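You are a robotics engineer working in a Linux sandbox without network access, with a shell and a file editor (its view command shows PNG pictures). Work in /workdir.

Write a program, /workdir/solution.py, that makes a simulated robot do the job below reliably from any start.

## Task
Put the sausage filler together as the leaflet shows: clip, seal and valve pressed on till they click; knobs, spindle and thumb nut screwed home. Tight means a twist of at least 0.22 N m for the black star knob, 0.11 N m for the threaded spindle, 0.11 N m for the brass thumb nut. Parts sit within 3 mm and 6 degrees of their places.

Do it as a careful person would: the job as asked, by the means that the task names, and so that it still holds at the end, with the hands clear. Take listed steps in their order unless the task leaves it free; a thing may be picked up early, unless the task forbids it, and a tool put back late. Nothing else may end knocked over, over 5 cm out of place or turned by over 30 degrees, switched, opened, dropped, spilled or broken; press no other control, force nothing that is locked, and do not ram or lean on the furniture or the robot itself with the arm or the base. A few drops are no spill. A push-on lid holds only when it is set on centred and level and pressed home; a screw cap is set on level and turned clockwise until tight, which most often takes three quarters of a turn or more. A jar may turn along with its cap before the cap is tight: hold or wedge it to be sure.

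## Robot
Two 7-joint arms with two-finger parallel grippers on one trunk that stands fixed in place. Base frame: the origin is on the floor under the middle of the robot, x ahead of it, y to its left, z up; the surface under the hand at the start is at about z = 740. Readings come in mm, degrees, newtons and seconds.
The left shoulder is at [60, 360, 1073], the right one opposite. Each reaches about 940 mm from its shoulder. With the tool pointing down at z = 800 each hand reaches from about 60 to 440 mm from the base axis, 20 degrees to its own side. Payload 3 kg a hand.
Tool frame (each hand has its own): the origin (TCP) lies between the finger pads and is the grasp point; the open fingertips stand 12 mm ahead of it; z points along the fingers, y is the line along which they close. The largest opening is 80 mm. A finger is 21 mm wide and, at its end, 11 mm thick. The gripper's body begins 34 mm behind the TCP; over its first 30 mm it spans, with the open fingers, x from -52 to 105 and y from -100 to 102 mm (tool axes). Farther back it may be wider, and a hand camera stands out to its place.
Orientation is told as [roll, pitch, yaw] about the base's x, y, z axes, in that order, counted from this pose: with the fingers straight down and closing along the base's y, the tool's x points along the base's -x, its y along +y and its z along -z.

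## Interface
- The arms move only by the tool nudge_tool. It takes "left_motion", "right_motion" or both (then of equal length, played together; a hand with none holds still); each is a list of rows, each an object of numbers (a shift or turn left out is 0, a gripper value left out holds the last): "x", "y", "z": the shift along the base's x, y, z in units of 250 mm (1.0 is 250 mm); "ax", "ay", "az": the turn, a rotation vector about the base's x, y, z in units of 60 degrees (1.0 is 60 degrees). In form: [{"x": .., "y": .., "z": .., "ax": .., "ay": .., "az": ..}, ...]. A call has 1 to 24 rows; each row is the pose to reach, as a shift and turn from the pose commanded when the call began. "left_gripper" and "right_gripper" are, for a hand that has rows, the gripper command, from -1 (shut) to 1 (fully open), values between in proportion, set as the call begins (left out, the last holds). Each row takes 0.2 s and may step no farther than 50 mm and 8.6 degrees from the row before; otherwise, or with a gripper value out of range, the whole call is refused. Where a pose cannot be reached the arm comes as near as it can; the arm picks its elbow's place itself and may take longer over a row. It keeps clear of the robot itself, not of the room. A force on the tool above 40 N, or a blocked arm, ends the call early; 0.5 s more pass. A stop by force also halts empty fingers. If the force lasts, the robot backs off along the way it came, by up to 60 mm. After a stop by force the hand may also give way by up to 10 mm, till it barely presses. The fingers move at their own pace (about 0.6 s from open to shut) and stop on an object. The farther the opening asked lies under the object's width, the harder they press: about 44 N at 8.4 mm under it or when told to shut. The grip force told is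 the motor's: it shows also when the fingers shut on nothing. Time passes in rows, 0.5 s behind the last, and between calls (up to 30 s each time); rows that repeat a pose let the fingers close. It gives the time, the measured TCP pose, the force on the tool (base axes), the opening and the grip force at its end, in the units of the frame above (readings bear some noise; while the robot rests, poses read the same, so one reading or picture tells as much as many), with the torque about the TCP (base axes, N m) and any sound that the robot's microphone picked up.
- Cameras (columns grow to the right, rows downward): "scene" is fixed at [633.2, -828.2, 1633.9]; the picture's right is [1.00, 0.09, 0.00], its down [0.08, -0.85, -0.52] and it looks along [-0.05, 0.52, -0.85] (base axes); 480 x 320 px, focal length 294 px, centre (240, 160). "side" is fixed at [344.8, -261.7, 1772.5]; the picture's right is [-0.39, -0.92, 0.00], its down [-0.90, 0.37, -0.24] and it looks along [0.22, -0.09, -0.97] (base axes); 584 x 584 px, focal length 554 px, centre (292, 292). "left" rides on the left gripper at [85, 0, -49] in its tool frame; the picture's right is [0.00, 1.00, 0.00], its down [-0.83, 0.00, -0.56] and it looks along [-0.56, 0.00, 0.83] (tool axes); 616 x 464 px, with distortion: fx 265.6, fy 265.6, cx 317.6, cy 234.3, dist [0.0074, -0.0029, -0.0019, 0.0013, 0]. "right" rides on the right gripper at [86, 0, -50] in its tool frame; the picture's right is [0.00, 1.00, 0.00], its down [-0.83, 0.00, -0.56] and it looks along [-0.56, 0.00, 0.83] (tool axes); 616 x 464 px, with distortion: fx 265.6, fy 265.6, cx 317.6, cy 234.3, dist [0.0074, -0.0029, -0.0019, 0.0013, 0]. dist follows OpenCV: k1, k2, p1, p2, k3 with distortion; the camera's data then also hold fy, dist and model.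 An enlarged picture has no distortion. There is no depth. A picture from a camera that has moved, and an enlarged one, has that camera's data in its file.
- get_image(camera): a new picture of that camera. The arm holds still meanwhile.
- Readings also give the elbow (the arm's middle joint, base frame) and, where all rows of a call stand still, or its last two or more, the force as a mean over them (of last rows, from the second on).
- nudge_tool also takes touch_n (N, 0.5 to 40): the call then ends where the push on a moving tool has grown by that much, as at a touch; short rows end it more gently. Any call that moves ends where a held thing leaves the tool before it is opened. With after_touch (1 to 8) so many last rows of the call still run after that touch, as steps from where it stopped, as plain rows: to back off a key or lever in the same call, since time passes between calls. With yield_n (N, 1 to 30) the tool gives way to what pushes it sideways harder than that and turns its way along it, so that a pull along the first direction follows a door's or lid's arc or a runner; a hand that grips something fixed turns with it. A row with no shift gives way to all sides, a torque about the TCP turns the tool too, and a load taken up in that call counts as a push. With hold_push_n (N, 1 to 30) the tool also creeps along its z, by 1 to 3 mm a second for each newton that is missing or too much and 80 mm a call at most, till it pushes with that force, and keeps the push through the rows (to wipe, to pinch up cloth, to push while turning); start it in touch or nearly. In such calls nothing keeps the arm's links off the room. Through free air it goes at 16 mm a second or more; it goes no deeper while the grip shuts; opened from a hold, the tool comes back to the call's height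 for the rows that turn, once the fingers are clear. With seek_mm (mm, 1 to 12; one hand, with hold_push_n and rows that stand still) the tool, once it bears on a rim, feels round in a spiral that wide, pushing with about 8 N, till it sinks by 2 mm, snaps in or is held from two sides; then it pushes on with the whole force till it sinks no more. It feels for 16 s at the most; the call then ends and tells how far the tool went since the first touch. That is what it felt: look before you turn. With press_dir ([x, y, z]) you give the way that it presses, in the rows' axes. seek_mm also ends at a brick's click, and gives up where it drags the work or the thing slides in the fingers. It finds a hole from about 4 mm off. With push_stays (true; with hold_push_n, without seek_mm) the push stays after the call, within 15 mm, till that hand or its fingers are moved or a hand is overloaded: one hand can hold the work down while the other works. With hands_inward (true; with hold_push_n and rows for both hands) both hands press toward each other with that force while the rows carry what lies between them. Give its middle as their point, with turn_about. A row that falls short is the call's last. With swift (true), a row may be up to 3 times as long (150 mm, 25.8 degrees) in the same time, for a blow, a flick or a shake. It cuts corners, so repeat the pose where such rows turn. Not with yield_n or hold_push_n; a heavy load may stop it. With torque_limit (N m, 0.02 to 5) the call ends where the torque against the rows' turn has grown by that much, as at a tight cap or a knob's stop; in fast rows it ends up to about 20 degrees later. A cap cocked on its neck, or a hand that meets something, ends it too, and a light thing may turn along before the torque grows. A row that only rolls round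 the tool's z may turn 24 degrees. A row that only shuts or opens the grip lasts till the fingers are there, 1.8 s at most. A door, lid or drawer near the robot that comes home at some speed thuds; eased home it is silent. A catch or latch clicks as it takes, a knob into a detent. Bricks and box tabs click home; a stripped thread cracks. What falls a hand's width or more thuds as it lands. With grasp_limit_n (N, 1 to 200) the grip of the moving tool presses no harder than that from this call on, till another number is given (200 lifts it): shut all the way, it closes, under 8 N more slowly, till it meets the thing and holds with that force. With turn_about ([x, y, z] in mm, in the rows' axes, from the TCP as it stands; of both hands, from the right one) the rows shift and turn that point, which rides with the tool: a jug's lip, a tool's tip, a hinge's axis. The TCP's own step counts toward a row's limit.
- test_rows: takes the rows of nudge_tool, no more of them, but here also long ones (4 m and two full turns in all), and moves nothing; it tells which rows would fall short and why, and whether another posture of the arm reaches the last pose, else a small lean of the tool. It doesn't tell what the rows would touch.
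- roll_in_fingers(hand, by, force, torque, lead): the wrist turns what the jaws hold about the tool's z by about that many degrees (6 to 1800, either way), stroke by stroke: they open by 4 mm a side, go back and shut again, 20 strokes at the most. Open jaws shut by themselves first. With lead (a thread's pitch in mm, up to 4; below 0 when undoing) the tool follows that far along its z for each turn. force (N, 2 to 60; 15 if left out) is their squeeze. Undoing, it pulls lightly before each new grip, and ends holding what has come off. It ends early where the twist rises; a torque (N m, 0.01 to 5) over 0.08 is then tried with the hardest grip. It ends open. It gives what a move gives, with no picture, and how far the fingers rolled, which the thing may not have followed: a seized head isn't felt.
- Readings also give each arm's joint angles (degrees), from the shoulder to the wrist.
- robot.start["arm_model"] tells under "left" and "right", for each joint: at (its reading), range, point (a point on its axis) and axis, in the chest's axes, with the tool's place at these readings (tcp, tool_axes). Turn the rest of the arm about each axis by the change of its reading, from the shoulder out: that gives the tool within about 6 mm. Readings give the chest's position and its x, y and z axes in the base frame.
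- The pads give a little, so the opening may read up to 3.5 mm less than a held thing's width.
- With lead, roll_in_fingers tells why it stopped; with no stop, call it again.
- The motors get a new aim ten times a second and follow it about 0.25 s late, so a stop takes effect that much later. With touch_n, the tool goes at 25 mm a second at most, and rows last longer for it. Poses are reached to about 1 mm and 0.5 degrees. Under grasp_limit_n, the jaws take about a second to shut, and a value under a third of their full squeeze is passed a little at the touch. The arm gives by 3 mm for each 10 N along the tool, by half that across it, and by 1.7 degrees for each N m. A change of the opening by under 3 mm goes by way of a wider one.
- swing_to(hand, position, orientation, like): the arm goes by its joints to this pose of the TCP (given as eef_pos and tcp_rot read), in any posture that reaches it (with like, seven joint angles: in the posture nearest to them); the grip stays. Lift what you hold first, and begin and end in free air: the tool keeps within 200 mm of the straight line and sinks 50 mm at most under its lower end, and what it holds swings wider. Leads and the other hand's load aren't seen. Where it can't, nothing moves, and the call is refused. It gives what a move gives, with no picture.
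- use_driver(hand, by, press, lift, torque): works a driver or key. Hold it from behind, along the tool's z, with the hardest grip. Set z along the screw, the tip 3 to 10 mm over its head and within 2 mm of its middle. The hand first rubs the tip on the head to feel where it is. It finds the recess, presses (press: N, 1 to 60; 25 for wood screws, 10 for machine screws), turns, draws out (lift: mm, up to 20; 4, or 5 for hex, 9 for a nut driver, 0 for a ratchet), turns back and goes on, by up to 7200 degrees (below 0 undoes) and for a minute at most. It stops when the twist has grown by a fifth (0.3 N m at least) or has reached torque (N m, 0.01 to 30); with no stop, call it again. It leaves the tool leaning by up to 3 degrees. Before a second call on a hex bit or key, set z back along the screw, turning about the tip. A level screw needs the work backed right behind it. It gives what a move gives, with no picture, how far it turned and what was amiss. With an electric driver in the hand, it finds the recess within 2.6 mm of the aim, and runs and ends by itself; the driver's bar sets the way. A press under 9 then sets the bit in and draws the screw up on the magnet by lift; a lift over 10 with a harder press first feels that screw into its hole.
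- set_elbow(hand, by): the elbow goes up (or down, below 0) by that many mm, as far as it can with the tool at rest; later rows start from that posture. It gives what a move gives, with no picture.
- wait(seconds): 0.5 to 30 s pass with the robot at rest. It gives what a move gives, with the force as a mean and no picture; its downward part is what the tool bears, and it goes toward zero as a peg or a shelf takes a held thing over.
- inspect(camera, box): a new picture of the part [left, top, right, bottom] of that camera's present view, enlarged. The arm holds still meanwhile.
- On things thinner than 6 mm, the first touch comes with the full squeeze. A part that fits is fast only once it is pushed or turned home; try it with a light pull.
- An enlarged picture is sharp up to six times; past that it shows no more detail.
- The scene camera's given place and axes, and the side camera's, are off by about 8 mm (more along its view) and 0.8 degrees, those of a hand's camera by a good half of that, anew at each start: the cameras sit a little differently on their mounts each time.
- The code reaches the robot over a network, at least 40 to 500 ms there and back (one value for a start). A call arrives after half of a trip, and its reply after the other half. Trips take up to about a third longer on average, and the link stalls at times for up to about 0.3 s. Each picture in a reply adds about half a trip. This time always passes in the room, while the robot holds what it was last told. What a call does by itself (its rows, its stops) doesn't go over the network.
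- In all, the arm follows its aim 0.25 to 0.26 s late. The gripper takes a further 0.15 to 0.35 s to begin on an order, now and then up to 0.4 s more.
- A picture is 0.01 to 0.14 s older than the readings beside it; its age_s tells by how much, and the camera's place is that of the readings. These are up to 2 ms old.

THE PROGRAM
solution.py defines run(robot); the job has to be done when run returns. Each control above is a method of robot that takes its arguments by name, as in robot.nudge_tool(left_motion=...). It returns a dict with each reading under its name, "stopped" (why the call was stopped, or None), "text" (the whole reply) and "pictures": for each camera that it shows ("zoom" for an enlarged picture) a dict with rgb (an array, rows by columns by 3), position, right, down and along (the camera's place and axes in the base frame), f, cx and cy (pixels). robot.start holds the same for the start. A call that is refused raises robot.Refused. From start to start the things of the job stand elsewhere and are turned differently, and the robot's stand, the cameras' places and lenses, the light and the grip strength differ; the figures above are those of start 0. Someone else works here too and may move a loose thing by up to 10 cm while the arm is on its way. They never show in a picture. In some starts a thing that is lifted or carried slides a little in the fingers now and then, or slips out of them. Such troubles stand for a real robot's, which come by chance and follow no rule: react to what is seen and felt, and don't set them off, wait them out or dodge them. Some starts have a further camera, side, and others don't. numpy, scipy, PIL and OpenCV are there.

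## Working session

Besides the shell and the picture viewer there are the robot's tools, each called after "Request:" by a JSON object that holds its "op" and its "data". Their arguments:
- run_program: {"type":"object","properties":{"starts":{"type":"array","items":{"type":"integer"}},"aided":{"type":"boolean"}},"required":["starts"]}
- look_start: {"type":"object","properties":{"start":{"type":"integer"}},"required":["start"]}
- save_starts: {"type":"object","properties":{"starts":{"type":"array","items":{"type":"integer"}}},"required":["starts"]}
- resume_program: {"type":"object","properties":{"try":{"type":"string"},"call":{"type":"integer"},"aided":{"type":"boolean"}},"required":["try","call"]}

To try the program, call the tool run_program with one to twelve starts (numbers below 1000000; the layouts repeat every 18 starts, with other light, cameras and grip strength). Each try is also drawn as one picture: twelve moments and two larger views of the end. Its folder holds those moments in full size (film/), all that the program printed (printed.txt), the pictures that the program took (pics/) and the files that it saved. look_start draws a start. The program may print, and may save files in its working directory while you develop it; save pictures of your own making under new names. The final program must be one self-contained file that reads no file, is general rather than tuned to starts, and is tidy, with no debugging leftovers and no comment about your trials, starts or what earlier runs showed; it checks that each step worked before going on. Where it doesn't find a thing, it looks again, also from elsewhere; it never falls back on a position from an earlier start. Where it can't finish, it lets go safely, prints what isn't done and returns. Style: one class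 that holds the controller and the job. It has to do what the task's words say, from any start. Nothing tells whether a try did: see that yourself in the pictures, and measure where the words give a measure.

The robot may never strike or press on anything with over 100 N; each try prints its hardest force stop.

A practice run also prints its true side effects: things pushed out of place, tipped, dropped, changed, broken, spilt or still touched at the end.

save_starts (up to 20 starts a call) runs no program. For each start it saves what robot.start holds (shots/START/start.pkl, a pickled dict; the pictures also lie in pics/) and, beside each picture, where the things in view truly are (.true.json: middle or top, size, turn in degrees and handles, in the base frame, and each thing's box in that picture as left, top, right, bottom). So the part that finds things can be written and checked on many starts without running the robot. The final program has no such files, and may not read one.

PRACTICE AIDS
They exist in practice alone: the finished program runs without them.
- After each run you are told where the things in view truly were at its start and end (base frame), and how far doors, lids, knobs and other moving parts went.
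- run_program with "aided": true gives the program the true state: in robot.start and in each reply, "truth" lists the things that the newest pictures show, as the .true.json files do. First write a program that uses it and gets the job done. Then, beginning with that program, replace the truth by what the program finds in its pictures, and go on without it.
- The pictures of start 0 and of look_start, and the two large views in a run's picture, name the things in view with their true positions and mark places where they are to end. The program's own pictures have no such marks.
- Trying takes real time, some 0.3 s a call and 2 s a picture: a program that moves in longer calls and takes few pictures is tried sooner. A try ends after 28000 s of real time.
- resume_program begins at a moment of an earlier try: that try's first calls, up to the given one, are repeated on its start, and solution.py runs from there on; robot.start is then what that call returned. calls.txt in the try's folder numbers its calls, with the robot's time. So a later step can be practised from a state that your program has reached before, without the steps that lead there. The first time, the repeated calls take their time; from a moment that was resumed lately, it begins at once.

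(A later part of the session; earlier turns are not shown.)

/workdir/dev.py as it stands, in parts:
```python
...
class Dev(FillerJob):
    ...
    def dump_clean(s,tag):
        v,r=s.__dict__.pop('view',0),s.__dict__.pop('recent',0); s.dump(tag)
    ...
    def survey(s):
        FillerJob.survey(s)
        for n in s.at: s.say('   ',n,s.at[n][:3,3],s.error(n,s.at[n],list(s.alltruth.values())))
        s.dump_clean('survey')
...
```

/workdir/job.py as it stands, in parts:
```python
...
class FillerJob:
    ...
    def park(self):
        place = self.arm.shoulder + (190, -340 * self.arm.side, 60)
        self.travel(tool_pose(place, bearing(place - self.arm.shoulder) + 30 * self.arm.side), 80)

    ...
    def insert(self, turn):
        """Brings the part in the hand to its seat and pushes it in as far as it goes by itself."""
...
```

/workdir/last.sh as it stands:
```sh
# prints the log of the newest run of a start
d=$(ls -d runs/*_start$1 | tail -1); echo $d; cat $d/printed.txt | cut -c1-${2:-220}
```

```bash
cd /workdir; sh last.sh 4 230; ls runs/027_start4 | head -30
```

```text
runs/027_start4
[18 37s]     nudge_tool [ 500.9 -451.5  752.5] w 40.1 {'touch_n': 3} stopped in row 15 TOUCH
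[32 58s] calibrated [ 2.2  6.1 -5.5] [ 0.2 -0.3  0.7] table 740.5 0.82 err [ 0.4  0.6 -0.3] yaw -0.0 tilt 0.0/0
[35 75s] knob? [518.7 -51.5] True [0.73, 0.99]
[39 80s] knob? [427.5 -71.4] True [0.67, 1.0]
[39 80s]     base [ 649.9 -134.2  739.7] err [ 0.4  0.6 -0.3] yaw -0.0 tilt 0.0/0
[39 80s]     block [ 550.7 -323.1  740.5] err [-0.3  0.9  0.5] yaw -0.7 tilt 0.0/0
[39 80s]     valve [ 522.3 -313.4  766.5] err [0.3 0.6 0.5] yaw 0.0 tilt 0.0/0
[39 80s]     spindle [ 571.6 -330.2  744.5] err [-0.4 -0.2  0.2] yaw -0.7 tilt 0.0/0
[39 80s]     barrel [632.7  77.  740.5] err [1.7 3.  0.5] yaw 3.6 tilt 0.0/0
[39 80s]     piston [356.8  88.7 740.5] err [-0.2  4.7  0.5] yaw -3.6 tilt 0.0/0
[39 80s]     seal [460.  133.5 740.5] err [0.  0.5 1. ] yaw 0.0 tilt 0.0/0
[39 80s]     bridge [ 379.  -415.5  740.5] err [1.  1.5 0.5] yaw -0.7 tilt 0.0/0
[39 80s]     nozzle [ 477.2 -147.7  757.2] err [ 1.3  1.3 -0.2] yaw 0.2 tilt 96.8/97
[39 80s]     crank [ 570.4 -547.9  740.5] err [ 0.8 -0.5  1. ] yaw -0.2 tilt 0.0/0
[39 80s]     clip [ 720.8 -334.   740.5] err [ 1.8 -1.   0.5] yaw 0.4 tilt 0.0/0
[39 80s]     nut [ 405.  -254.6  740.5] err [-0.   1.4  0.5] yaw 0.0 tilt 0.0/0
[39 80s]     knob 1 [516.8 -53.5 740.5] err [-1.2 -0.5  0.5] yaw -0.1 tilt 0.0/0
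[39 80s]     knob 2 [426.2 -72.4 740.5] err [0.2 0.6 0.5] yaw -0.2 tilt 0.0/0
[39 80s] ===== barrel real 84s
[43 86s]   #1 measure barrel [631.6  76.2 740.5] q0.91 err [1.3 2.4 0.5] yaw 0.2 tilt 0.0/0
[44 86s] pick barrel twist -66 lean 0
[49 92s]   #2 measure barrel [629.7  75.2 740.5] q0.95 err [-0.5  1.5  0.5] yaw -0.2 tilt 0.0/0
[64 108s]   #3 load barrel [626.7  76.  771.7] q0.70 err [-1.7 -0.2  0.9] yaw 0.1 tilt 1.1/0
[64 108s]       grip change [ 1.6 -2.3 -1.3] [-1.1 -0.6  0.5]
[71 118s]   #4 filler base [ 648.8 -135.   739.7] q0.84 err [-0.7 -0.1 -0.3] yaw 0.9 tilt 0.0/0
[71 118s]   #5 load barrel [ 650.4 -132.   791. ] q0.81 err [ 0.2 -0.2  1. ] yaw -0.4 tilt 0.9/1
[71 118s]       grip change [-1.9  0.2  1.7] [ 0.2  0.9 -0.6]
[76 126s]     nudge_tool [ 610.7 -134.4  853.2] w 3.5 {'touch_n': 8} stopped in row 17 TOUCH
[77 143s]     nudge_tool [ 611.8 -134.4  851.5] w 3.2 {'hold_push_n': 10, 'seek_mm': 4} the right tool went since the first touch: [-0.2, 0.8, -0.3]
[81 147s]   #6 filler base [ 649.8 -134.5  739.7] q0.57 err [ 0.3  0.3 -0.3] yaw -0.1 tilt 0.0/0
[81 147s]   #7 review barrel [ 650.2 -135.5  759.7] q0.92 err [ 0.2  0.2 -0.3] yaw -0.9 tilt 0.0/0
[84 152s]   #8 measure barrel [ 648.7 -133.5  759.7] q0.90 err [-1.3  1.9 -0.3] yaw 0.0 tilt 0.0/0
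[84 152s] ===== nozzle real 177s
[85 152s] pick nozzle twist 33 lean 7
[89 159s]   #9 measure nozzle [ 477.  -148.5  757.2] q0.79 err [ 1.   0.5 -0.2] yaw 0.1 tilt 96.8/97
[96 168s]   #10 load nozzle [ 477.1 -150.8  788.8] q0.99 err [-0.9 -0.8 -0.4] yaw 0.2 tilt 96.5/97
[96 168s]       grip change [-0.   0.2  1.6] [-0.2 -0.2  0.1]
[102 176s]   #11 filler base [ 651.8 -135.3  739.7] q0.61 err [ 2.3 -0.5 -0.3] yaw -0.3 tilt 0.0/0
[102 176s]   #12 load nozzle [ 553.  -129.7  783. ] q0.96 err [-0.5  0.3  1. ] yaw -83.1 tilt 90.0/90
[102 176s]       grip change [-1.6 -0.1 -0.8] [-0.1  0.  -0. ]
[109 185s]     nudge_tool [ 550.3 -130.3  783.3] w 19.1 {'touch_n': 8} stopped in row 18 TOUCH
[113 189s]   #13 filler base [ 651.2 -134.8  739.7] q0.74 err [ 1.7 -0.  -0.3] yaw -0.1 tilt 0.0/0
[113 189s]   #14 review nozzle [ 582.8 -131.4  782.6] q0.94 err [-1.7  0.6  1.6] yaw -13.0 tilt 90.0/91
[113 189s] ===== clip real 225s
[114 189s] pick clip twist -27 lean 18
[119 196s]   #15 measure clip [ 718.3 -332.2  740.5] q0.91 err [-0.7  0.8  0.5] yaw -0.2 tilt 0.0/0
[135 212s]   #16 load clip [ 715.7 -332.   771.1] q0.90 err [-1.7 -0.8 -0.9] yaw -0.0 tilt 1.4/0
[135 212s]       grip change [-0.4  2.1 -0.1] [ 1.5 -0.1 -0. ]
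[145 224s]   #17 filler base [ 649.3 -133.6  739.7] q0.80 err [-0.2  1.2 -0.3] yaw -0.2 tilt 0.0/0
[145 224s]   #18 load clip [ 583.3 -130.6  805.9] q0.95 err [-1.5  0.3 -0.1] yaw -0.9 tilt 0.5/1
[145 224s]       grip change [ 0.7 -0.1  0.4] [ 0.2 -0.3 -0.1]
[151 234s]     nudge_tool [ 581.4 -131.9  809.1] w 37.2 {'touch_n': 5} heard: snap | stopped in row 22 TOUCH
[155 238s]   #19 filler base [ 648.2 -134.1  739.7] q0.80 err [-1.3  0.7 -0.3] yaw -0.4 tilt 0.0/0
[155 238s]   #20 review clip [ 583.1 -131.2  767.7] q0.91 err [ 0.1  0.8 -0.3] yaw 0.3 tilt 0.0/0
[155 238s] ===== piston real 285s
[160 248s]   #21 measure piston [356.3  84.8 740.5] q0.80 err [-0.7  0.8  0.5] yaw -1.9 tilt 0.0/0
[161 248s] pick piston twist 106 lean 0
[166 254s]   #22 measure piston [359.7  83.8 740.5] q0.90 err [ 2.7 -0.2  0.5] yaw 0.4 tilt 0.0/0
[173 263s]   #23 load piston [358.8  83.  773.5] q0.91 err [0.9 1.2 1.5] yaw 1.0 tilt 0.7/0
[173 263s]       grip change [-0.1 -0.4  1.2] [-0.3 -0.1  0.5]
[184 277s]   #24 filler base [ 649.3 -134.6  739.7] q0.66 err [-0.2  0.2 -0.3] yaw 0.0 tilt 0.0/0
[184 277s]   #25 load piston [ 649.6 -133.8  866.3] q0.81 err [-0.6 -1.2  2.3] yaw 0.8 tilt 1.3/0
[184 277s]       grip change [-1.1 -0.9  0.7] [-0.7  1.  -0.4]
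[191 288s]     nudge_tool [ 647.  -135.9  864.7] w 20.7 {'touch_n': 5} stopped in row 21 TOUCH
[192 305s]     nudge_tool [ 649.5 -138.7  862.7] w 20.7 {'hold_push_n': 10, 'seek_mm': 4} the right tool went since the first touch: [1.7, -2.6, -1.5]
[196 309s]   #26 filler base [ 650.3 -134.4  739.7] q0.63 err [ 0.8  0.4 -0.3] yaw 0.3 tilt 0.0/0
[196 309s]   #27 review piston [ 648.4 -135.2  829.7] q0.96 err [-1.6  1.8 -0.3] yaw -5.2 tilt 0.0/0
[199 312s]   #28 measure piston [ 650.  -136.7  829.7] q0.91 err [-0.   0.3 -0.3] yaw -0.8 tilt 0.0/0
[199 312s] ===== seal real 378s
[200 312s] pick seal twist -6 lean 0
[204 319s]   #29 measure seal [460.6 131.9 740.5] q0.88 err [ 0.6 -1.1  1. ] yaw 0.0 tilt 0.0/0
[220 335s]   #30 load seal [461.3 131.9 772.1] q0.51 err [ 0.2 -1.1 -0.4] yaw 0.0 tilt 0.5/0
[220 335s]       grip change [0.1 0.7 1.2] [0.1 0.  0.2]
[230 347s]   #31 filler base [ 650.  -134.1  739.7] q0.56 err [ 0.5  0.8 -0.3] yaw 0.5 tilt 0.0/0
[230 347s]   #32 load seal [ 650.4 -136.5  868.9] q0.81 err [-0.5 -1.5  2.4] yaw 0.0 tilt 0.3/1
[230 347s]       grip change [0.  0.3 1.9] [-0.   0.5  0. ]
[232 351s]     nudge_tool [ 650.4 -135.9  872.1] w 72.6 {'touch_n': 5} stopped in row 7 TOUCH
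[241 364s]     nudge_tool [ 650.  -137.1  856. ] w 42.9 {'touch_n': 6} heard: snap | stopped in row 18 TOUCH
[244 366s]   #33 filler base [ 649.6 -134.3  739.7] q0.57 err [ 0.1  0.5 -0.3] yaw 0.3 tilt 0.0/0
[244 366s]   #34 review seal [ 650.  -136.2  835.7] q0.70 err [-0.  -0.2 -0.8] yaw 0.0 tilt 0.0/0
[244 366s] ===== valve real 430s
[245 366s] pick valve twist 74 lean 18
[250 373s]   #35 measure valve [ 522.5 -315.1  766.5] q1.00 err [ 0.5 -1.1  0.5] yaw 0.0 tilt 0.0/0
[266 391s]   #36 load valve [ 521.9 -316.1  809. ] q0.92 err [ 1.  -0.1  1. ] yaw 0.0 tilt 0.3/1
[266 391s]       grip change [ 0.  -0.7 -0.1] [-0.6 -0.   0.2]
[277 402s]   #37 filler base [ 650.1 -134.5  739.7] q0.52 err [ 0.6  0.3 -0.3] yaw 0.2 tilt 0.0/0
[277 402s]   #38 load valve [ 633.3 -148.2  853.1] q1.00 err [ 0.1 -0.3  1.1] yaw 0.0 tilt 0.9/1
[277 402s]       grip change [-0.6 -0.5  0.9] [-0.5  0.4 -0. ]
[284 410s]     nudge_tool [ 630.3 -148.7  877.5] w 10.3 {'touch_n': 5} stopped in row 7 TOUCH
[285 412s]     nudge_tool [ 632.2 -148.7  873. ] w 10.3 {'hold_push_n': 10, 'seek_mm': 4} the right tool went since the first touch: [0.1, 0.0, -3.2] | heard: snap | stopped in row 4 (right hand): it sank and bears again, or is he
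[289 416s]   #39 filler base [ 649.5 -134.5  739.7] q0.58 err [ 0.   0.3 -0.3] yaw -0.1 tilt 0.0/0
[289 416s]   #40 review valve [ 630.8 -148.6  836.7] q1.00 err [-0.2 -0.6 -0.3] yaw 0.0 tilt 0.0/1
[289 416s] ===== bridge real 498s
[290 416s] pick bridge twist 30 lean 0
[295 423s]   #41 measure bridge [ 378.5 -416.9  740.5] q0.80 err [0.5 0.1 0.5] yaw -0.2 tilt 0.0/0
[306 436s]   #42 load bridge [ 378.1 -418.4  772.6] q0.91 err [ 0.2 -2.2  0.6] yaw -0.4 tilt 2.0/0
[306 436s]       grip change [-1.8  0.2  0.1] [ 0.   2.2 -0.1]
[315 447s]   #43 filler base [ 649.7 -134.8  739.7] q0.51 err [ 0.2 -0.  -0.3] yaw -0.2 tilt 0.0/0
[315 447s]   #44 load bridge [ 650.1 -134.3  904. ] q0.80 err [ 0.1 -2.3  0. ] yaw -0.3 tilt 0.3/2
[315 447s]       grip change [ 0.2  0.2 -0.4] [ 0.1 -0.1  0.1]
[321 454s]     nudge_tool [ 649.7 -133.7  910.3] w 32.6 {'touch_n': 5} stopped in row 7 TOUCH
[322 458s]     nudge_tool [ 649.2 -135.3  888.6] w 32.6 {'hold_push_n': 10, 'seek_mm': 4} the right tool went since the first touch: [-0.5, 0.7, -16.4] | stopped in row 4 (right hand): it sank and bears again, or is held from two 
[326 461s]   #45 filler base [ 649.1 -134.7  739.7] q0.56 err [-0.4  0.1 -0.3] yaw -0.2 tilt 0.0/0
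[326 461s]   #46 review bridge [ 649.7 -134.4  873.7] q0.79 err [-0.3 -0.4 -0.3] yaw -0.2 tilt 0.0/0
[326 461s] ===== knob 1 real 557s
[327 461s] pick knob 1 twist -148 lean 0
[331 470s]   #47 measure knob 1 [518.8 -52.3 740.5] q1.00 err [0.8 0.7 0.5] yaw 0.2 tilt 0.0/0
[338 479s]   #48 load knob 1 [519.9 -53.  772.5] q0.94 err [0.7 0.1 0.5] yaw 0.6 tilt 0.9/0
[338 479s]       grip change [ 0.5 -0.5  0.1] [-0.9 -0.2  0. ]
[346 492s]   #49 filler base [ 651.6 -135.2  739.7] q0.66 err [ 2.1 -0.4 -0.3] yaw -0.0 tilt 0.0/0
[346 492s]   #50 load knob 1 [ 649.1 -209.5  905. ] q0.99 err [ 1.3 -0.6  0. ] yaw -0.1 tilt 0.7/1
[346 492s]       grip change [-0.2  1.6  0.6] [-0.9  0.1 -0.1]
[348 495s]     nudge_tool [ 646.9 -209.8  917.9] w 33.7 {'touch_n': 5} stopped in row 7 TOUCH
[369 569s]     nudge_tool [ 646.9 -209.2  909.5] w 34.1 {'grasp_limit_n': 12, 'torque_limit': 0.15, 'right_gripper': -1.0} stopped in row 15 (right hand): the torque grew by the amount asked
[371 609s]     roll_in_fingers [ 644.2 -211.1  911.9] w 52.2 {'hand': 'right', 'by': 240, 'torque': 0.38} fingers rolled: 240.0 | strokes: 4
[372 622s]     roll_in_fingers [ 644.2 -210.9  911.8] w 51.4 {'hand': 'right', 'by': 240, 'torque': 0.38} fingers rolled: 2.0 | strokes: 2 | stopped: the twist at the wrist rose to the torque asked for
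[376 626s]   #51 filler base [ 649.4 -133.6  739.7] q0.62 err [-0.1  1.2 -0.3] yaw -0.0 tilt 0.0/0
[376 626s]   #52 review knob 1 [ 645.4 -209.6  887.7] q1.00 err [-0.6  0.4 -0.3] yaw -1.1 tilt 0.0/0
[376 626s] ===== knob 2 real 695s
[377 626s] pick knob 2 twist -114 lean 0
[381 632s]   #53 measure knob 2 [427.7 -72.1 740.5] q1.00 err [1.7 0.9 0.5] yaw 0.2 tilt 0.0/0
[394 647s]   #54 load knob 2 [427.9 -71.3 770.3] q0.95 err [ 0.6  0.8 -0.7] yaw 0.8 tilt 1.6/0
[394 647s]       grip change [0.7 0.6 0.4] [-0.8 -1.5  0.2]
[402 659s]   #55 filler base [ 650.7 -134.8  739.7] q0.62 err [ 1.2 -0.  -0.3] yaw -0.5 tilt 0.0/0
[402 659s]   #56 load knob 2 [654.3 -59.3 904.5] q0.96 err [ 1.4 -1.4 -0.5] yaw 0.8 tilt 0.3/1
[402 659s]       grip change [-1.9  0.8  0. ] [-0.1 -0.  -0. ]
[404 663s]     nudge_tool [652.1 -59.4 918.2] w 33.8 {'touch_n': 5} stopped in row 6 TOUCH
[428 743s]     nudge_tool [652.9 -60.3 910.9] w 34.1 {'grasp_limit_n': 12, 'torque_limit': 0.15, 'right_gripper': -1.0} stopped in row 6 (right hand): the torque grew by the amount asked
[430 765s]     roll_in_fingers [652.4 -60.9 911.6] w 52.4 {'hand': 'right', 'by': 240, 'torque': 0.38} fingers rolled: 240.0 | strokes: 3
[431 798s]     roll_in_fingers [650.6 -59.9 913.4] w 51.6 {'hand': 'right', 'by': 240, 'torque': 0.38} fingers rolled: 240.0 | strokes: 4
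[432 838s]     roll_in_fingers [652.4 -60.2 914.2] w 51.1 {'hand': 'right', 'by': 240, 'torque': 0.38} fingers rolled: 240.0 | strokes: 4
[433 851s]     roll_in_fingers [652.5 -59.8 914.2] w 51.1 {'hand': 'right', 'by': 240, 'torque': 0.38} fingers rolled: 2.0 | strokes: 2 | stopped: the twist at the wrist rose to the torque asked for
[437 855s]   #57 filler base [ 649.9 -134.9  739.7] q0.62 err [ 0.4 -0.1 -0.3] yaw 1.3 tilt 0.0/0
[437 855s]   #58 review knob 2 [652.3 -60.5 887.7] q0.99 err [-0.7 -0.5 -0.3] yaw -0.1 tilt 0.0/0
[437 855s] ===== spindle real 878s
[438 855s] pick spindle twist 23 lean 0
[442 862s]   #59 measure spindle [ 571.  -331.6  744.5] q0.95 err [ 0.  -0.6  0.3] yaw -0.0 tilt 0.0/0
[454 876s]   #60 load spindle [ 571.3 -330.2  786.2] q0.95 err [-0.2 -0.3  0.9] yaw -0.0 tilt 1.2/0
[454 876s]       grip change [-1.8  0.2 -0.3] [-0.   0.9 -0.2]
[465 889s]   #61 filler base [ 650.8 -134.3  739.7] q0.60 err [ 1.3  0.5 -0.3] yaw 0.4 tilt 0.0/0
[465 889s]   #62 load spindle [ 652.1 -134.2  893.3] q0.92 err [-0.7  0.1 -0. ] yaw 0.1 tilt 1.8/1
[465 889s]       grip change [ 1.8 -0.2 -0.5] [-0.2 -1.6  0.1]
[472 898s]     nudge_tool [ 651.  -133.9  975.1] w 22.7 {'touch_n': 5} stopped in row 8 TOUCH
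[485 947s]     nudge_tool [ 649.1 -134.1  963.1] w 23.1 {'grasp_limit_n': 12, 'torque_limit': 0.08, 'right_gripper': -1.0} stopped in row 15 (right hand): the torque grew by the amount asked
[487 969s]     roll_in_fingers [ 649.2 -134.4  963. ] w 36.2 {'hand': 'right', 'by': 240, 'torque': 0.18} fingers rolled: 3.0 | strokes: 2 | stopped: the twist at the wrist rose to the torque asked for
[491 973s]   #63 filler base [ 649.9 -134.3  739.7] q0.57 err [ 0.4  0.4 -0.3] yaw 0.7 tilt 0.0/0
[491 973s]   #64 review spindle [ 649.1 -133.1  869.7] q0.93 err [ 0.1  0.9 -0.5] yaw -3.4 tilt 0.0/0
[491 973s] ===== crank real 964s
[492 973s] pick crank twist 128 lean 0
[496 981s]   #65 measure crank [ 572.2 -549.3  740.5] q0.79 err [ 2.5 -2.1  1. ] yaw -0.6 tilt 0.0/0
[508 994s]   #66 load crank [ 571.9 -549.8  772.9] q0.94 err [ 1.4 -0.4  0.2] yaw -0.2 tilt 0.3/0
[508 994s]       grip change [-1.1  0.4 -0.5] [-0.2 -0.1  0.3]
[514 1004s]   #67 filler base [ 649.7 -134.4  739.7] q0.75 err [ 0.2  0.4 -0.3] yaw 1.1 tilt 0.0/0
[514 1004s]   #68 load crank [ 649.  -132.6  994.2] q0.80 err [-0.1 -1.1  1.1] yaw 0.2 tilt 0.8/0
[514 1004s]       grip change [-0.3 -0.2 -0.3] [-0.3 -0.5 -0.2]
[519 1012s]     nudge_tool [ 649.2 -135.   991.6] w 22.7 {'touch_n': 5} stopped in row 13 TOUCH
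[520 1015s]     nudge_tool [ 648.8 -137.4  980.5] w 22.7 {'hold_push_n': 10, 'seek_mm': 4} the right tool went since the first touch: [-0.5, -1.7, -10.2] | stopped in row 4 (right hand): it sank and bears again, or is held from tw
[524 1018s]   #69 filler base [ 649.3 -134.5  739.7] q0.56 err [-0.2  0.3 -0.3] yaw 1.4 tilt 0.0/0
[524 1018s]   #70 review crank [ 648.4 -133.1  965. ] q0.66 err [-1.8  3.   2.5] yaw -1.9 tilt 0.0/8
[524 1018s] ===== nut real 1008s
[525 1018s] pick nut twist -62 lean 0
[530 1027s]   #71 measure nut [ 404.6 -254.5  740.5] q0.91 err [-0.4  1.5  0.5] yaw 0.0 tilt 0.0/0
[542 1040s]   #72 load nut [ 406.5 -255.3  770.7] q0.98 err [ 2.4 -1.4 -1.3] yaw 0.0 tilt 0.6/1
[542 1040s]       grip change [2.  0.6 0.8] [ 0.4 -0.6  0.1]
[552 1054s]   #73 filler base [ 650.4 -134.5  739.7] q0.56 err [ 0.9  0.2 -0.3] yaw 0.5 tilt 0.0/0
[552 1054s]   #74 load nut [ 651.1 -136.3  996.1] q0.98 err [ 0.  -0.1  2.1] yaw 0.0 tilt 1.1/1
[552 1054s]       grip change [-2.6 -0.2  0.8] [-0.  1. -0.]
[559 1061s]     nudge_tool [ 649.1 -134.1 1006.1] w 23.8 {'touch_n': 5} stopped in row 6 TOUCH
[580 1139s]     nudge_tool [ 649.4 -134.5  999.1] w 23.9 {'grasp_limit_n': 12, 'torque_limit': 0.08, 'right_gripper': -1.0} stopped in row 9 (right hand): the torque grew by the amount asked
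[582 1152s]     roll_in_fingers [ 649.5 -134.9  999.1] w 37.7 {'hand': 'right', 'by': 240, 'torque': 0.18} fingers rolled: 2.0 | strokes: 2 | stopped: the twist at the wrist rose to the torque asked for
[586 1155s]   #75 filler base [ 650.4 -134.5  739.7] q0.66 err [ 0.9  0.3 -0.3] yaw 1.1 tilt 0.0/0
[586 1155s]   #76 review nut [ 649.3 -133.4  978.4] q0.93 err [0.3 0.6 0.4] yaw 0.0 tilt 0.0/0
[588 1162s] real 1173.7196474075317
calls.txt
film
film.png
o001_measure_barrel.jpg
o002_measure_barrel.jpg
o003_load_barrel.jpg
o004_filler_base.jpg
o005_load_barrel.jpg
o006_filler_base.jpg
o007_review_barrel.jpg
o008_measure_barrel.jpg
o009_measure_nozzle.jpg
o010_load_nozzle.jpg
o011_filler_base.jpg
o012_load_nozzle.jpg
o013_filler_base.jpg
o014_review_nozzle.jpg
o015_measure_clip.jpg
o016_load_clip.jpg
o017_filler_base.jpg
o018_load_clip.jpg
o019_filler_base.jpg
o020_review_clip.jpg
o021_measure_piston.jpg
o022_measure_piston.jpg
o023_load_piston.jpg
o024_filler_base.jpg
o025_load_piston.jpg
o026_filler_base.jpg
o027_review_piston.jpg
```

View /workdir/runs/027_start4/film.png

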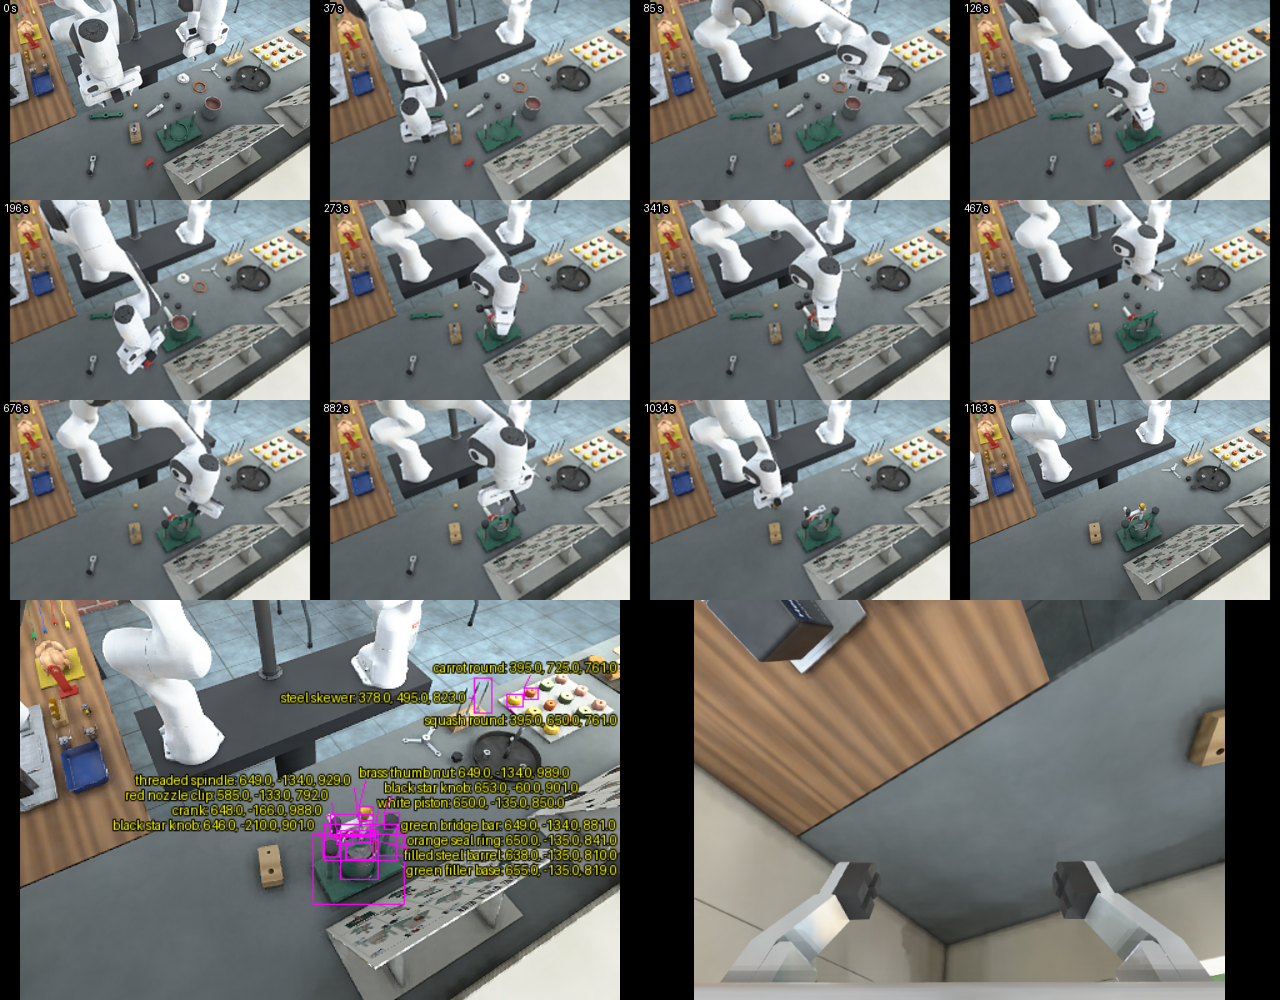

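```bash
cd /workdir; cp solution.py sol_full.py; cat > solution.py <<'E'
import sys; sys.path.insert(0,'/workdir')
from dev import *
def run(robot):
    j=Dev(robot)
    try:
        j.arm=j.arms['left']; j.park(); j.arm=j.arms['right']; j.survey()
    except Exception: traceback.print_exc(file=sys.stdout); j.dump_clean('fail')
    print('.\n'*1500)
E
cp solution.py sol_survey.py
```

```text
(no output)
```

Request:
{"op": "run_program", "data": {"starts": [1,3,7,9,10,11,13,15,17], "aided": true}}

```text
start 1: the program ran to its end; ended at 59 s after 32 calls; force stops 0; side effects: none; picture: runs/028_start1/film.png
truly, at the start (base frame, mm): green filler base middle [653.0, -188.0, 819.0], turned -90.0 degrees; filled steel barrel middle [652.0, -5.0, 790.0], turned 91.0 degrees; white nozzle middle [438.0, -302.0, 754.0], turned 113.0 degrees; white piston middle [464.0, -33.0, 760.0], turned -129.0 degrees; green bridge bar middle [702.0, -555.0, 747.0], turned 34.0 degrees; crank middle [511.0, -166.0, 762.0], turned -69.0 degrees; red nozzle clip middle [533.0, -286.0, 764.0], turned -115.0 degrees; orange seal ring middle [668.0, 155.0, 744.0], turned 148.0 degrees; blue air valve middle [559.0, -390.0, 781.0], turned -67.0 degrees; black star knob middle [431.0, -401.0, 753.0], turned 155.0 degrees; black star knob middle [768.0, -433.0, 753.0], turned -156.0 degrees; threaded spindle middle [607.0, -370.0, 803.0], turned -67.0 degrees; brass thumb nut middle [567.0, -524.0, 751.0], turned -103.0 degrees; black crown knob middle [548.0, 265.0, 753.0], turned -90.0 degrees; three-armed crown middle [453.0, 235.0, 749.0], turned -90.0 degrees; sausage filler leaflet middle [872.0, -146.0, 873.0], turned -86.0 degrees
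truly, at the end (base frame, mm): green filler base middle [653.0, -188.0, 819.0], turned -90.0 degrees; filled steel barrel middle [652.0, -5.0, 790.0], turned 91.0 degrees; white nozzle middle [438.0, -302.0, 754.0], turned 113.0 degrees; white piston middle [464.0, -33.0, 760.0], turned -129.0 degrees; green bridge bar middle [702.0, -555.0, 747.0], turned 34.0 degrees; crank middle [511.0, -166.0, 762.0], turned -69.0 degrees; red nozzle clip middle [533.0, -286.0, 764.0], turned -115.0 degrees; orange seal ring middle [668.0, 155.0, 744.0], turned 148.0 degrees; blue air valve middle [559.0, -390.0, 781.0], turned -67.0 degrees; black star knob middle [431.0, -401.0, 753.0], turned 155.0 degrees; black star knob middle [768.0, -433.0, 753.0], turned -156.0 degrees; threaded spindle middle [607.0, -370.0, 803.0], turned -67.0 degrees; brass thumb nut middle [567.0, -524.0, 751.0], turned -103.0 degrees; sausage filler leaflet middle [872.0, -146.0, 873.0], turned -86.0 degrees; spindle block middle [587.0, -378.0, 757.0], turned -67.0 degrees; carrot round middle [445.0, 675.0, 761.0], turned -53.0 degrees

.
.
.
.
.
.
.
.
.
.
.
.
.
.
.
.
.
.
.
.
.
.
.
.
.
.
.
.
.
.
.
.
.
.
.
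.
.
.
.
.
.
.
.
.
.
.
.
.
.
.
.
.
.
.
.
.
.
.
.
.
.
.
.
.
.
.
.
.
.
.
.
.
.
.
.
.
.
.
.
.
.
.
.
.
.
.
.
.
.
.
.
.
.
.
.
.
.
.
.
.
.
.
.
.
.
.
.
.
.
.
.
.
.
.
.
.
.
.
.
.
.
.
.
.
.
.
.
.
.
.
.
.
.
.
.
.
.
.
.
.
.
.
.
.
.
.
.
.
.
.
.
.
.
.
.
.
.
.
.
.
.
.
.
.
.
.
.
.
.
.
.
.
.
.
.
.
.
.
.
.
.
.
.
.
.
.
.
.
.
.
.
.
.
.
.
.
.
.
.
.
.
.
.
.
.
.
.
.
.
.
.
.
.
.
.
.
.
.
.
.
.
.
.
.
.
.
.
.
.
.
.
.
.
.
.
.
.
.
.
.
.
.
.
.
.
.
.
.
.
.
.
.
.
.
.
.
.
.
.
.
.
.
.
.
.
.
.
.
.
.
.
.
.
.
.
.
.
.
.
.
.
.
.
.
.
.
.
.
.
.
.
.
.
.
.
.
.
.
.
.
.
.
.
.
.
.
.
.
.
.
.
.
.
.
.
.
.
.
.
.
.
.
.
.
.
.
.
.
.
.
.
.
.
.
.
.
.
.
.
.
.
.
.
.
.
.
.
.
.
.
.
.
.
.
.
.
.
.
.
.
.
.
.
.
.
.
.
.
.
.
.
.
.
.
.
.
.
.
.
.
.
.
.
.
.
.
.
.
.
.
.
.
.
.
.
.
.
.
.
.
.
.
.
.
.
.
.
.
.
.
.
.
.
.
.
.
.
.
.
.
.
.
.
.
.
.
.
.
.
.
.
.
.
.
.
.
.
.
.
.
.
.
.
.
.
.
.
.
.
.
.
.
.
.
.
.
.
.
.
.
.
.
.
.
.
.
.
.
.
.
.
.
.
.
.
.
.
.
.
.
.
.
.
.
.
.
.
.
.
.
.
.
.
.
.
.
.
.
.
.
.
.
.
.
.
.
.
.
.
.
.
.
.
.
.
.
.
.
.
.
.
.
.
.
.
.
.
.
.
.
.
.
.
.
.
.
.
.
.
.
.
.
.
.
.
.
.
.
.
.
.
.
.
.
.
.
.
.
.
.
.
.
.
.
.
.
.
.
.
.
.
.
.
.
.
.
.
.
.
.
.
.
.
.
.
.
.
.
.
.
.
.
.
.
.
.
.
.
.
.
.
.
.
.
.
.
.
.
.
.
.
.
.
.
.
.
.
.
.
.
.
.
.
.
.
.
.
.
.
.
.
.
.
.
.
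.
.
.
.
.
.
.
.
.
.
.
.
.
.
.
.
.
.
.
.
.
.
.
.
.
.
.
.
.
.
.
.
.
.
.
.
.
.
.
.
.
.
.
.
.
.
.
.
.
.
.
.
.
.
.
.
.
.
.
.
.
.
.
.
.
.
.
.
.
.
.
.
.
.
.
.
.
.
.
.
.
.
.
.
.
.
.
.
.
.
.
.
.
.
.
.
.
.
.
.
.
.
.
.
.
.
.
.
.
.
.
.
.
.
.
.
.
.
.
.
.
.
.
.
.
.
.
.
.
.
.
.
.
.
.
.
.
.
.
.
.
.
.
.
.
.
.
.
.
.
.
.
.
.
.
.
.
.
.
.
.
.
.
.
.
.
.
.
.
.
.
.
.
.
.
.
.
.
.
.
.
.
.
.
.
.
.
.
.
.
.
.
.
.
.
.
.
.
.
.
.
.
.
.
.
.
.
.
.
.
.
.
.
.
.
.
.
.
.
.
.
.
.
.
.
.
.
.
.
.
.
.
.
.
.
.
.
.
.
.
.
.
.
.
.
.
.
.
.
.
.
.
.
.
.
.
.
.
.
.
.
.
.
.
.
.
.
.
.
.
.
.
.
.
.
.
.
.
.
.
.
.
.
.
.
.
.
.
.
.
.
.
.
.
.
.
.
.
.
.
.
.
.
.
.
.
.
.
.
.
.
.
.
.
.
.
.
.
.
.
.
.
.
.
.
.
.
.
.
.
.
.
.
.
.
.
.
.
.
.
.
.
.
.
.
.
.
.
.
.
.
.
.
.
.
.
.
.
.
.
.
.
.
.
.
.
.
.
.
.
.
.
.
.
.
.
.
.
.
.
.
.
.
.
.
.
.
.
.
.
.
.
.
.
.
.
.
.
.
.
.
.
.
.
.
.
.
.
.
.
.
.
.
.
.
.
.
.
.
.
.
.
.
.
.
.
.
.
.
.
.
.
.
.
.
.
.
.
.
.
.
.
.
.
.
.
.
.
.
.
.
.
.
.
.
.
.
.
.
.
.
.
.
.
.
.
.
.
.
.
.
.
.
.
.
.
.
.
.
.
.
.
.
.
.
.
.
.
.
.
.
.
.
.
.
.
.
.
.
.
.
.
.
.
.
.
.
.
.
.
.
.
.
.
.
.
.
.
.
.
.
.
.
.
.
.
.
.
.
.
.
.
.
.
.
.
.
.
.
.
.
.
.
.
.
.
.
.
.
.
.
.
.
.
.
.
.
.
.
.
.
.
.
.
.
.
.
.
.
.
.
.
.
.
.
.
.
.
.
.
.
.
.
.
.
.
.
.
.
.
.
.
.
.
.
.
.
.
.
.
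.
.
.
.
.
.
.
.
.
.
.
.
.
.

start 3: the program ran to its end; ended at 62 s after 31 calls; force stops 0; side effects: none; picture: runs/028_start3/film.png
truly, at the start (base frame, mm): green filler base middle [671.0, 47.0, 819.0], turned -104.0 degrees; filled steel barrel middle [516.0, -242.0, 790.0], turned 128.0 degrees; white nozzle middle [397.0, -234.0, 754.0], turned 90.0 degrees; white piston middle [422.0, 152.0, 760.0], turned -160.0 degrees; green bridge bar middle [449.0, -462.0, 747.0], turned 174.0 degrees; crank middle [673.0, -483.0, 762.0], turned 168.0 degrees; red nozzle clip middle [499.0, -353.0, 764.0], turned 170.0 degrees; orange seal ring middle [467.0, 37.0, 744.0], turned 48.0 degrees; blue air valve middle [592.0, -394.0, 781.0], turned -103.0 degrees; black star knob middle [477.0, -121.0, 753.0], turned 94.0 degrees; black star knob middle [628.0, -315.0, 753.0], turned -177.0 degrees; threaded spindle middle [643.0, -405.0, 803.0], turned -103.0 degrees; brass thumb nut middle [664.0, -238.0, 751.0], turned -7.0 degrees; spindle block middle [621.0, -400.0, 757.0], turned -103.0 degrees; black crown knob middle [548.0, 315.0, 753.0], turned -90.0 degrees; sausage filler leaflet middle [905.0, -199.0, 873.0], turned -82.0 degrees
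truly, at the end (base frame, mm): green filler base middle [671.0, 47.0, 819.0], turned -104.0 degrees; filled steel barrel middle [516.0, -242.0, 790.0], turned 128.0 degrees; white nozzle middle [397.0, -234.0, 754.0], turned 90.0 degrees; white piston middle [422.0, 152.0, 760.0], turned -160.0 degrees; green bridge bar middle [449.0, -462.0, 747.0], turned 174.0 degrees; crank middle [673.0, -483.0, 762.0], turned 168.0 degrees; red nozzle clip middle [499.0, -353.0, 764.0], turned 170.0 degrees; orange seal ring middle [467.0, 37.0, 744.0], turned 48.0 degrees; blue air valve middle [592.0, -394.0, 781.0], turned -103.0 degrees; black star knob middle [477.0, -121.0, 753.0], turned 94.0 degrees; black star knob middle [628.0, -315.0, 753.0], turned -177.0 degrees; threaded spindle middle [643.0, -405.0, 803.0], turned -103.0 degrees; brass thumb nut middle [664.0, -238.0, 751.0], turned -7.0 degrees; sausage filler leaflet middle [905.0, -199.0, 873.0], turned -82.0 degrees; black crown knob middle [548.0, 315.0, 753.0], turned -90.0 degrees; three-armed crown middle [453.0, 285.0, 749.0], turned -90.0 degrees

.
.
.
.
.
.
.
.
.
.
.
.
.
.
.
.
.
.
.
.
.
.
.
.
.
.
.
.
.
.
.
.
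.
.
.
.
.
.
.
.
.
.
.
.
.
.
.
.
.
.
.
.
.
.
.
.
.
.
.
.
.
.
.
.
.
.
.
.
.
.
.
.
.
.
.
.
.
.
.
.
.
.
.
.
.
.
.
.
.
.
.
.
.
.
.
.
.
.
.
.
.
.
.
.
.
.
.
.
.
.
.
.
.
.
.
.
.
.
.
.
.
.
.
.
.
.
.
.
.
.
.
.
.
.
.
.
.
.
.
.
.
.
.
.
.
.
.
.
.
.
.
.
.
.
.
.
.
.
.
.
.
.
.
.
.
.
.
.
.
.
.
.
.
.
.
.
.
.
.
.
.
.
.
.
.
.
.
.
.
.
.
.
.
.
.
.
.
.
.
.
.
.
.
.
.
.
.
.
.
.
.
.
.
.
.
.
.
.
.
.
.
.
.
.
.
.
.
.
.
.
.
.
.
.
.
.
.
.
.
.
.
.
.
.
.
.
.
.
.
.
.
.
.
.
.
.
.
.
.
.
.
.
.
.
.
.
.
.
.
.
.
.
.
.
.
.
.
.
.
.
.
.
.
.
.
.
.
.
.
.
.
.
.
.
.
.
.
.
.
.
.
.
.
.
.
.
.
.
.
.
.
.
.
.
.
.
.
.
.
.
.
.
.
.
.
.
.
.
.
.
.
.
.
.
.
.
.
.
.
.
.
.
.
.
.
.
.
.
.
.
.
.
.
.
.
.
.
.
.
.
.
.
.
.
.
.
.
.
.
.
.
.
.
.
.
.
.
.
.
.
.
.
.
.
.
.
.
.
.
.
.
.
.
.
.
.
.
.
.
.
.
.
.
.
.
.
.
.
.
.
.
.
.
.
.
.
.
.
.
.
.
.
.
.
.
.
.
.
.
.
.
.
.
.
.
.
.
.
.
.
.
.
.
.
.
.
.
.
.
.
.
.
.
.
.
.
.
.
.
.
.
.
.
.
.
.
.
.
.
.
.
.
.
.
.
.
.
.
.
.
.
.
.
.
.
.
.
.
.
.
.
.
.
.
.
.
.
.
.
.
.
.
.
.
.
.
.
.
.
.
.
.
.
.
.
.
.
.
.
.
.
.
.
.
.
.
.
.
.
.
.
.
.
.
.
.
.
.
.
.
.
.
.
.
.
.
.
.
.
.
.
.
.
.
.
.
.
.
.
.
.
.
.
.
.
.
.
.
.
.
.
.
.
.
.
.
.
.
.
.
.
.
.
.
.
.
.
.
.
.
.
.
.
.
.
.
.
.
.
.
.
.
.
.
.
.
.
.
.
.
.
.
.
.
.
.
.
.
.
.
.
.
.
.
.
.
.
.
.
.
.
.
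.
.
.
.
.
.
.
.
.
.
.
.
.
.
.
.
.
.
.
.
.
.
.
.
.
.
.
.
.
.
.
.
.
.
.
.
.
.
.
.
.
.
.
.
.
.
.
.
.
.
.
.
.
.
.
.
.
.
.
.
.
.
.
.
.
.
.
.
.
.
.
.
.
.
.
.
.
.
.
.
.
.
.
.
.
.
.
.
.
.
.
.
.
.
.
.
.
.
.
.
.
.
.
.
.
.
.
.
.
.
.
.
.
.
.
.
.
.
.
.
.
.
.
.
.
.
.
.
.
.
.
.
.
.
.
.
.
.
.
.
.
.
.
.
.
.
.
.
.
.
.
.
.
.
.
.
.
.
.
.
.
.
.
.
.
.
.
.
.
.
.
.
.
.
.
.
.
.
.
.
.
.
.
.
.
.
.
.
.
.
.
.
.
.
.
.
.
.
.
.
.
.
.
.
.
.
.
.
.
.
.
.
.
.
.
.
.
.
.
.
.
.
.
.
.
.
.
.
.
.
.
.
.
.
.
.
.
.
.
.
.
.
.
.
.
.
.
.
.
.
.
.
.
.
.
.
.
.
.
.
.
.
.
.
.
.
.
.
.
.
.
.
.
.
.
.
.
.
.
.
.
.
.
.
.
.
.
.
.
.
.
.
.
.
.
.
.
.
.
.
.
.
.
.
.
.
.
.
.
.
.
.
.
.
.
.
.
.
.
.
.
.
.
.
.
.
.
.
.
.
.
.
.
.
.
.
.
.
.
.
.
.
.
.
.
.
.
.
.
.
.
.
.
.
.
.
.
.
.
.
.
.
.
.
.
.
.
.
.
.
.
.
.
.
.
.
.
.
.
.
.
.
.
.
.
.
.
.
.
.
.
.
.
.
.
.
.
.
.
.
.
.
.
.
.
.
.
.
.
.
.
.
.
.
.
.
.
.
.
.
.
.
.
.
.
.
.
.
.
.
.
.
.
.
.
.
.
.
.
.
.
.
.
.
.
.
.
.
.
.
.
.
.
.
.
.
.
.
.
.
.
.
.
.
.
.
.
.
.
.
.
.
.
.
.
.
.
.
.
.
.
.
.
.
.
.
.
.
.
.
.
.
.
.
.
.
.
.
.
.
.
.
.
.
.
.
.
.
.
.
.
.
.
.
.
.
.
.
.
.
.
.
.
.
.
.
.
.
.
.
.
.
.
.
.
.
.
.
.
.
.
.
.
.
.
.
.
.
.
.
.
.
.
.
.
.
.
.
.
.
.
.
.
.
.
.
.
.
.
.
.
.
.
.
.
.
.
.
.
.
.
.
.
.
.
.
.
.
.
.
.
.
.
.
.
.
.
.
.
.
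.
.
.
.
.
.
.
.
.
.
.
.
.
.
.
.
.

start 7: the program ran to its end; ended at 101 s after 42 calls; force stops 0; side effects: none; picture: runs/028_start7/film.png
truly, at the start (base frame, mm): green filler base middle [675.0, -225.0, 819.0], turned -90.0 degrees; filled steel barrel middle [703.0, 25.0, 790.0], turned 4.0 degrees; white nozzle middle [421.0, -156.0, 754.0], turned 110.0 degrees; white piston middle [502.0, 88.0, 760.0], turned 149.0 degrees; green bridge bar middle [492.0, -372.0, 747.0], turned -74.0 degrees; crank middle [604.0, -63.0, 762.0], turned -106.0 degrees; red nozzle clip middle [524.0, -220.0, 764.0], turned -41.0 degrees; orange seal ring middle [460.0, -27.0, 744.0], turned -10.0 degrees; blue air valve middle [644.0, -441.0, 781.0], turned -104.0 degrees; black star knob middle [399.0, -507.0, 753.0], turned 161.0 degrees; black star knob middle [570.0, -328.0, 753.0], turned -69.0 degrees; threaded spindle middle [694.0, -454.0, 803.0], turned -104.0 degrees; brass thumb nut middle [394.0, -309.0, 751.0], turned -32.0 degrees; spindle block middle [673.0, -448.0, 757.0], turned -104.0 degrees; three-armed crown middle [453.0, 235.0, 749.0], turned -90.0 degrees
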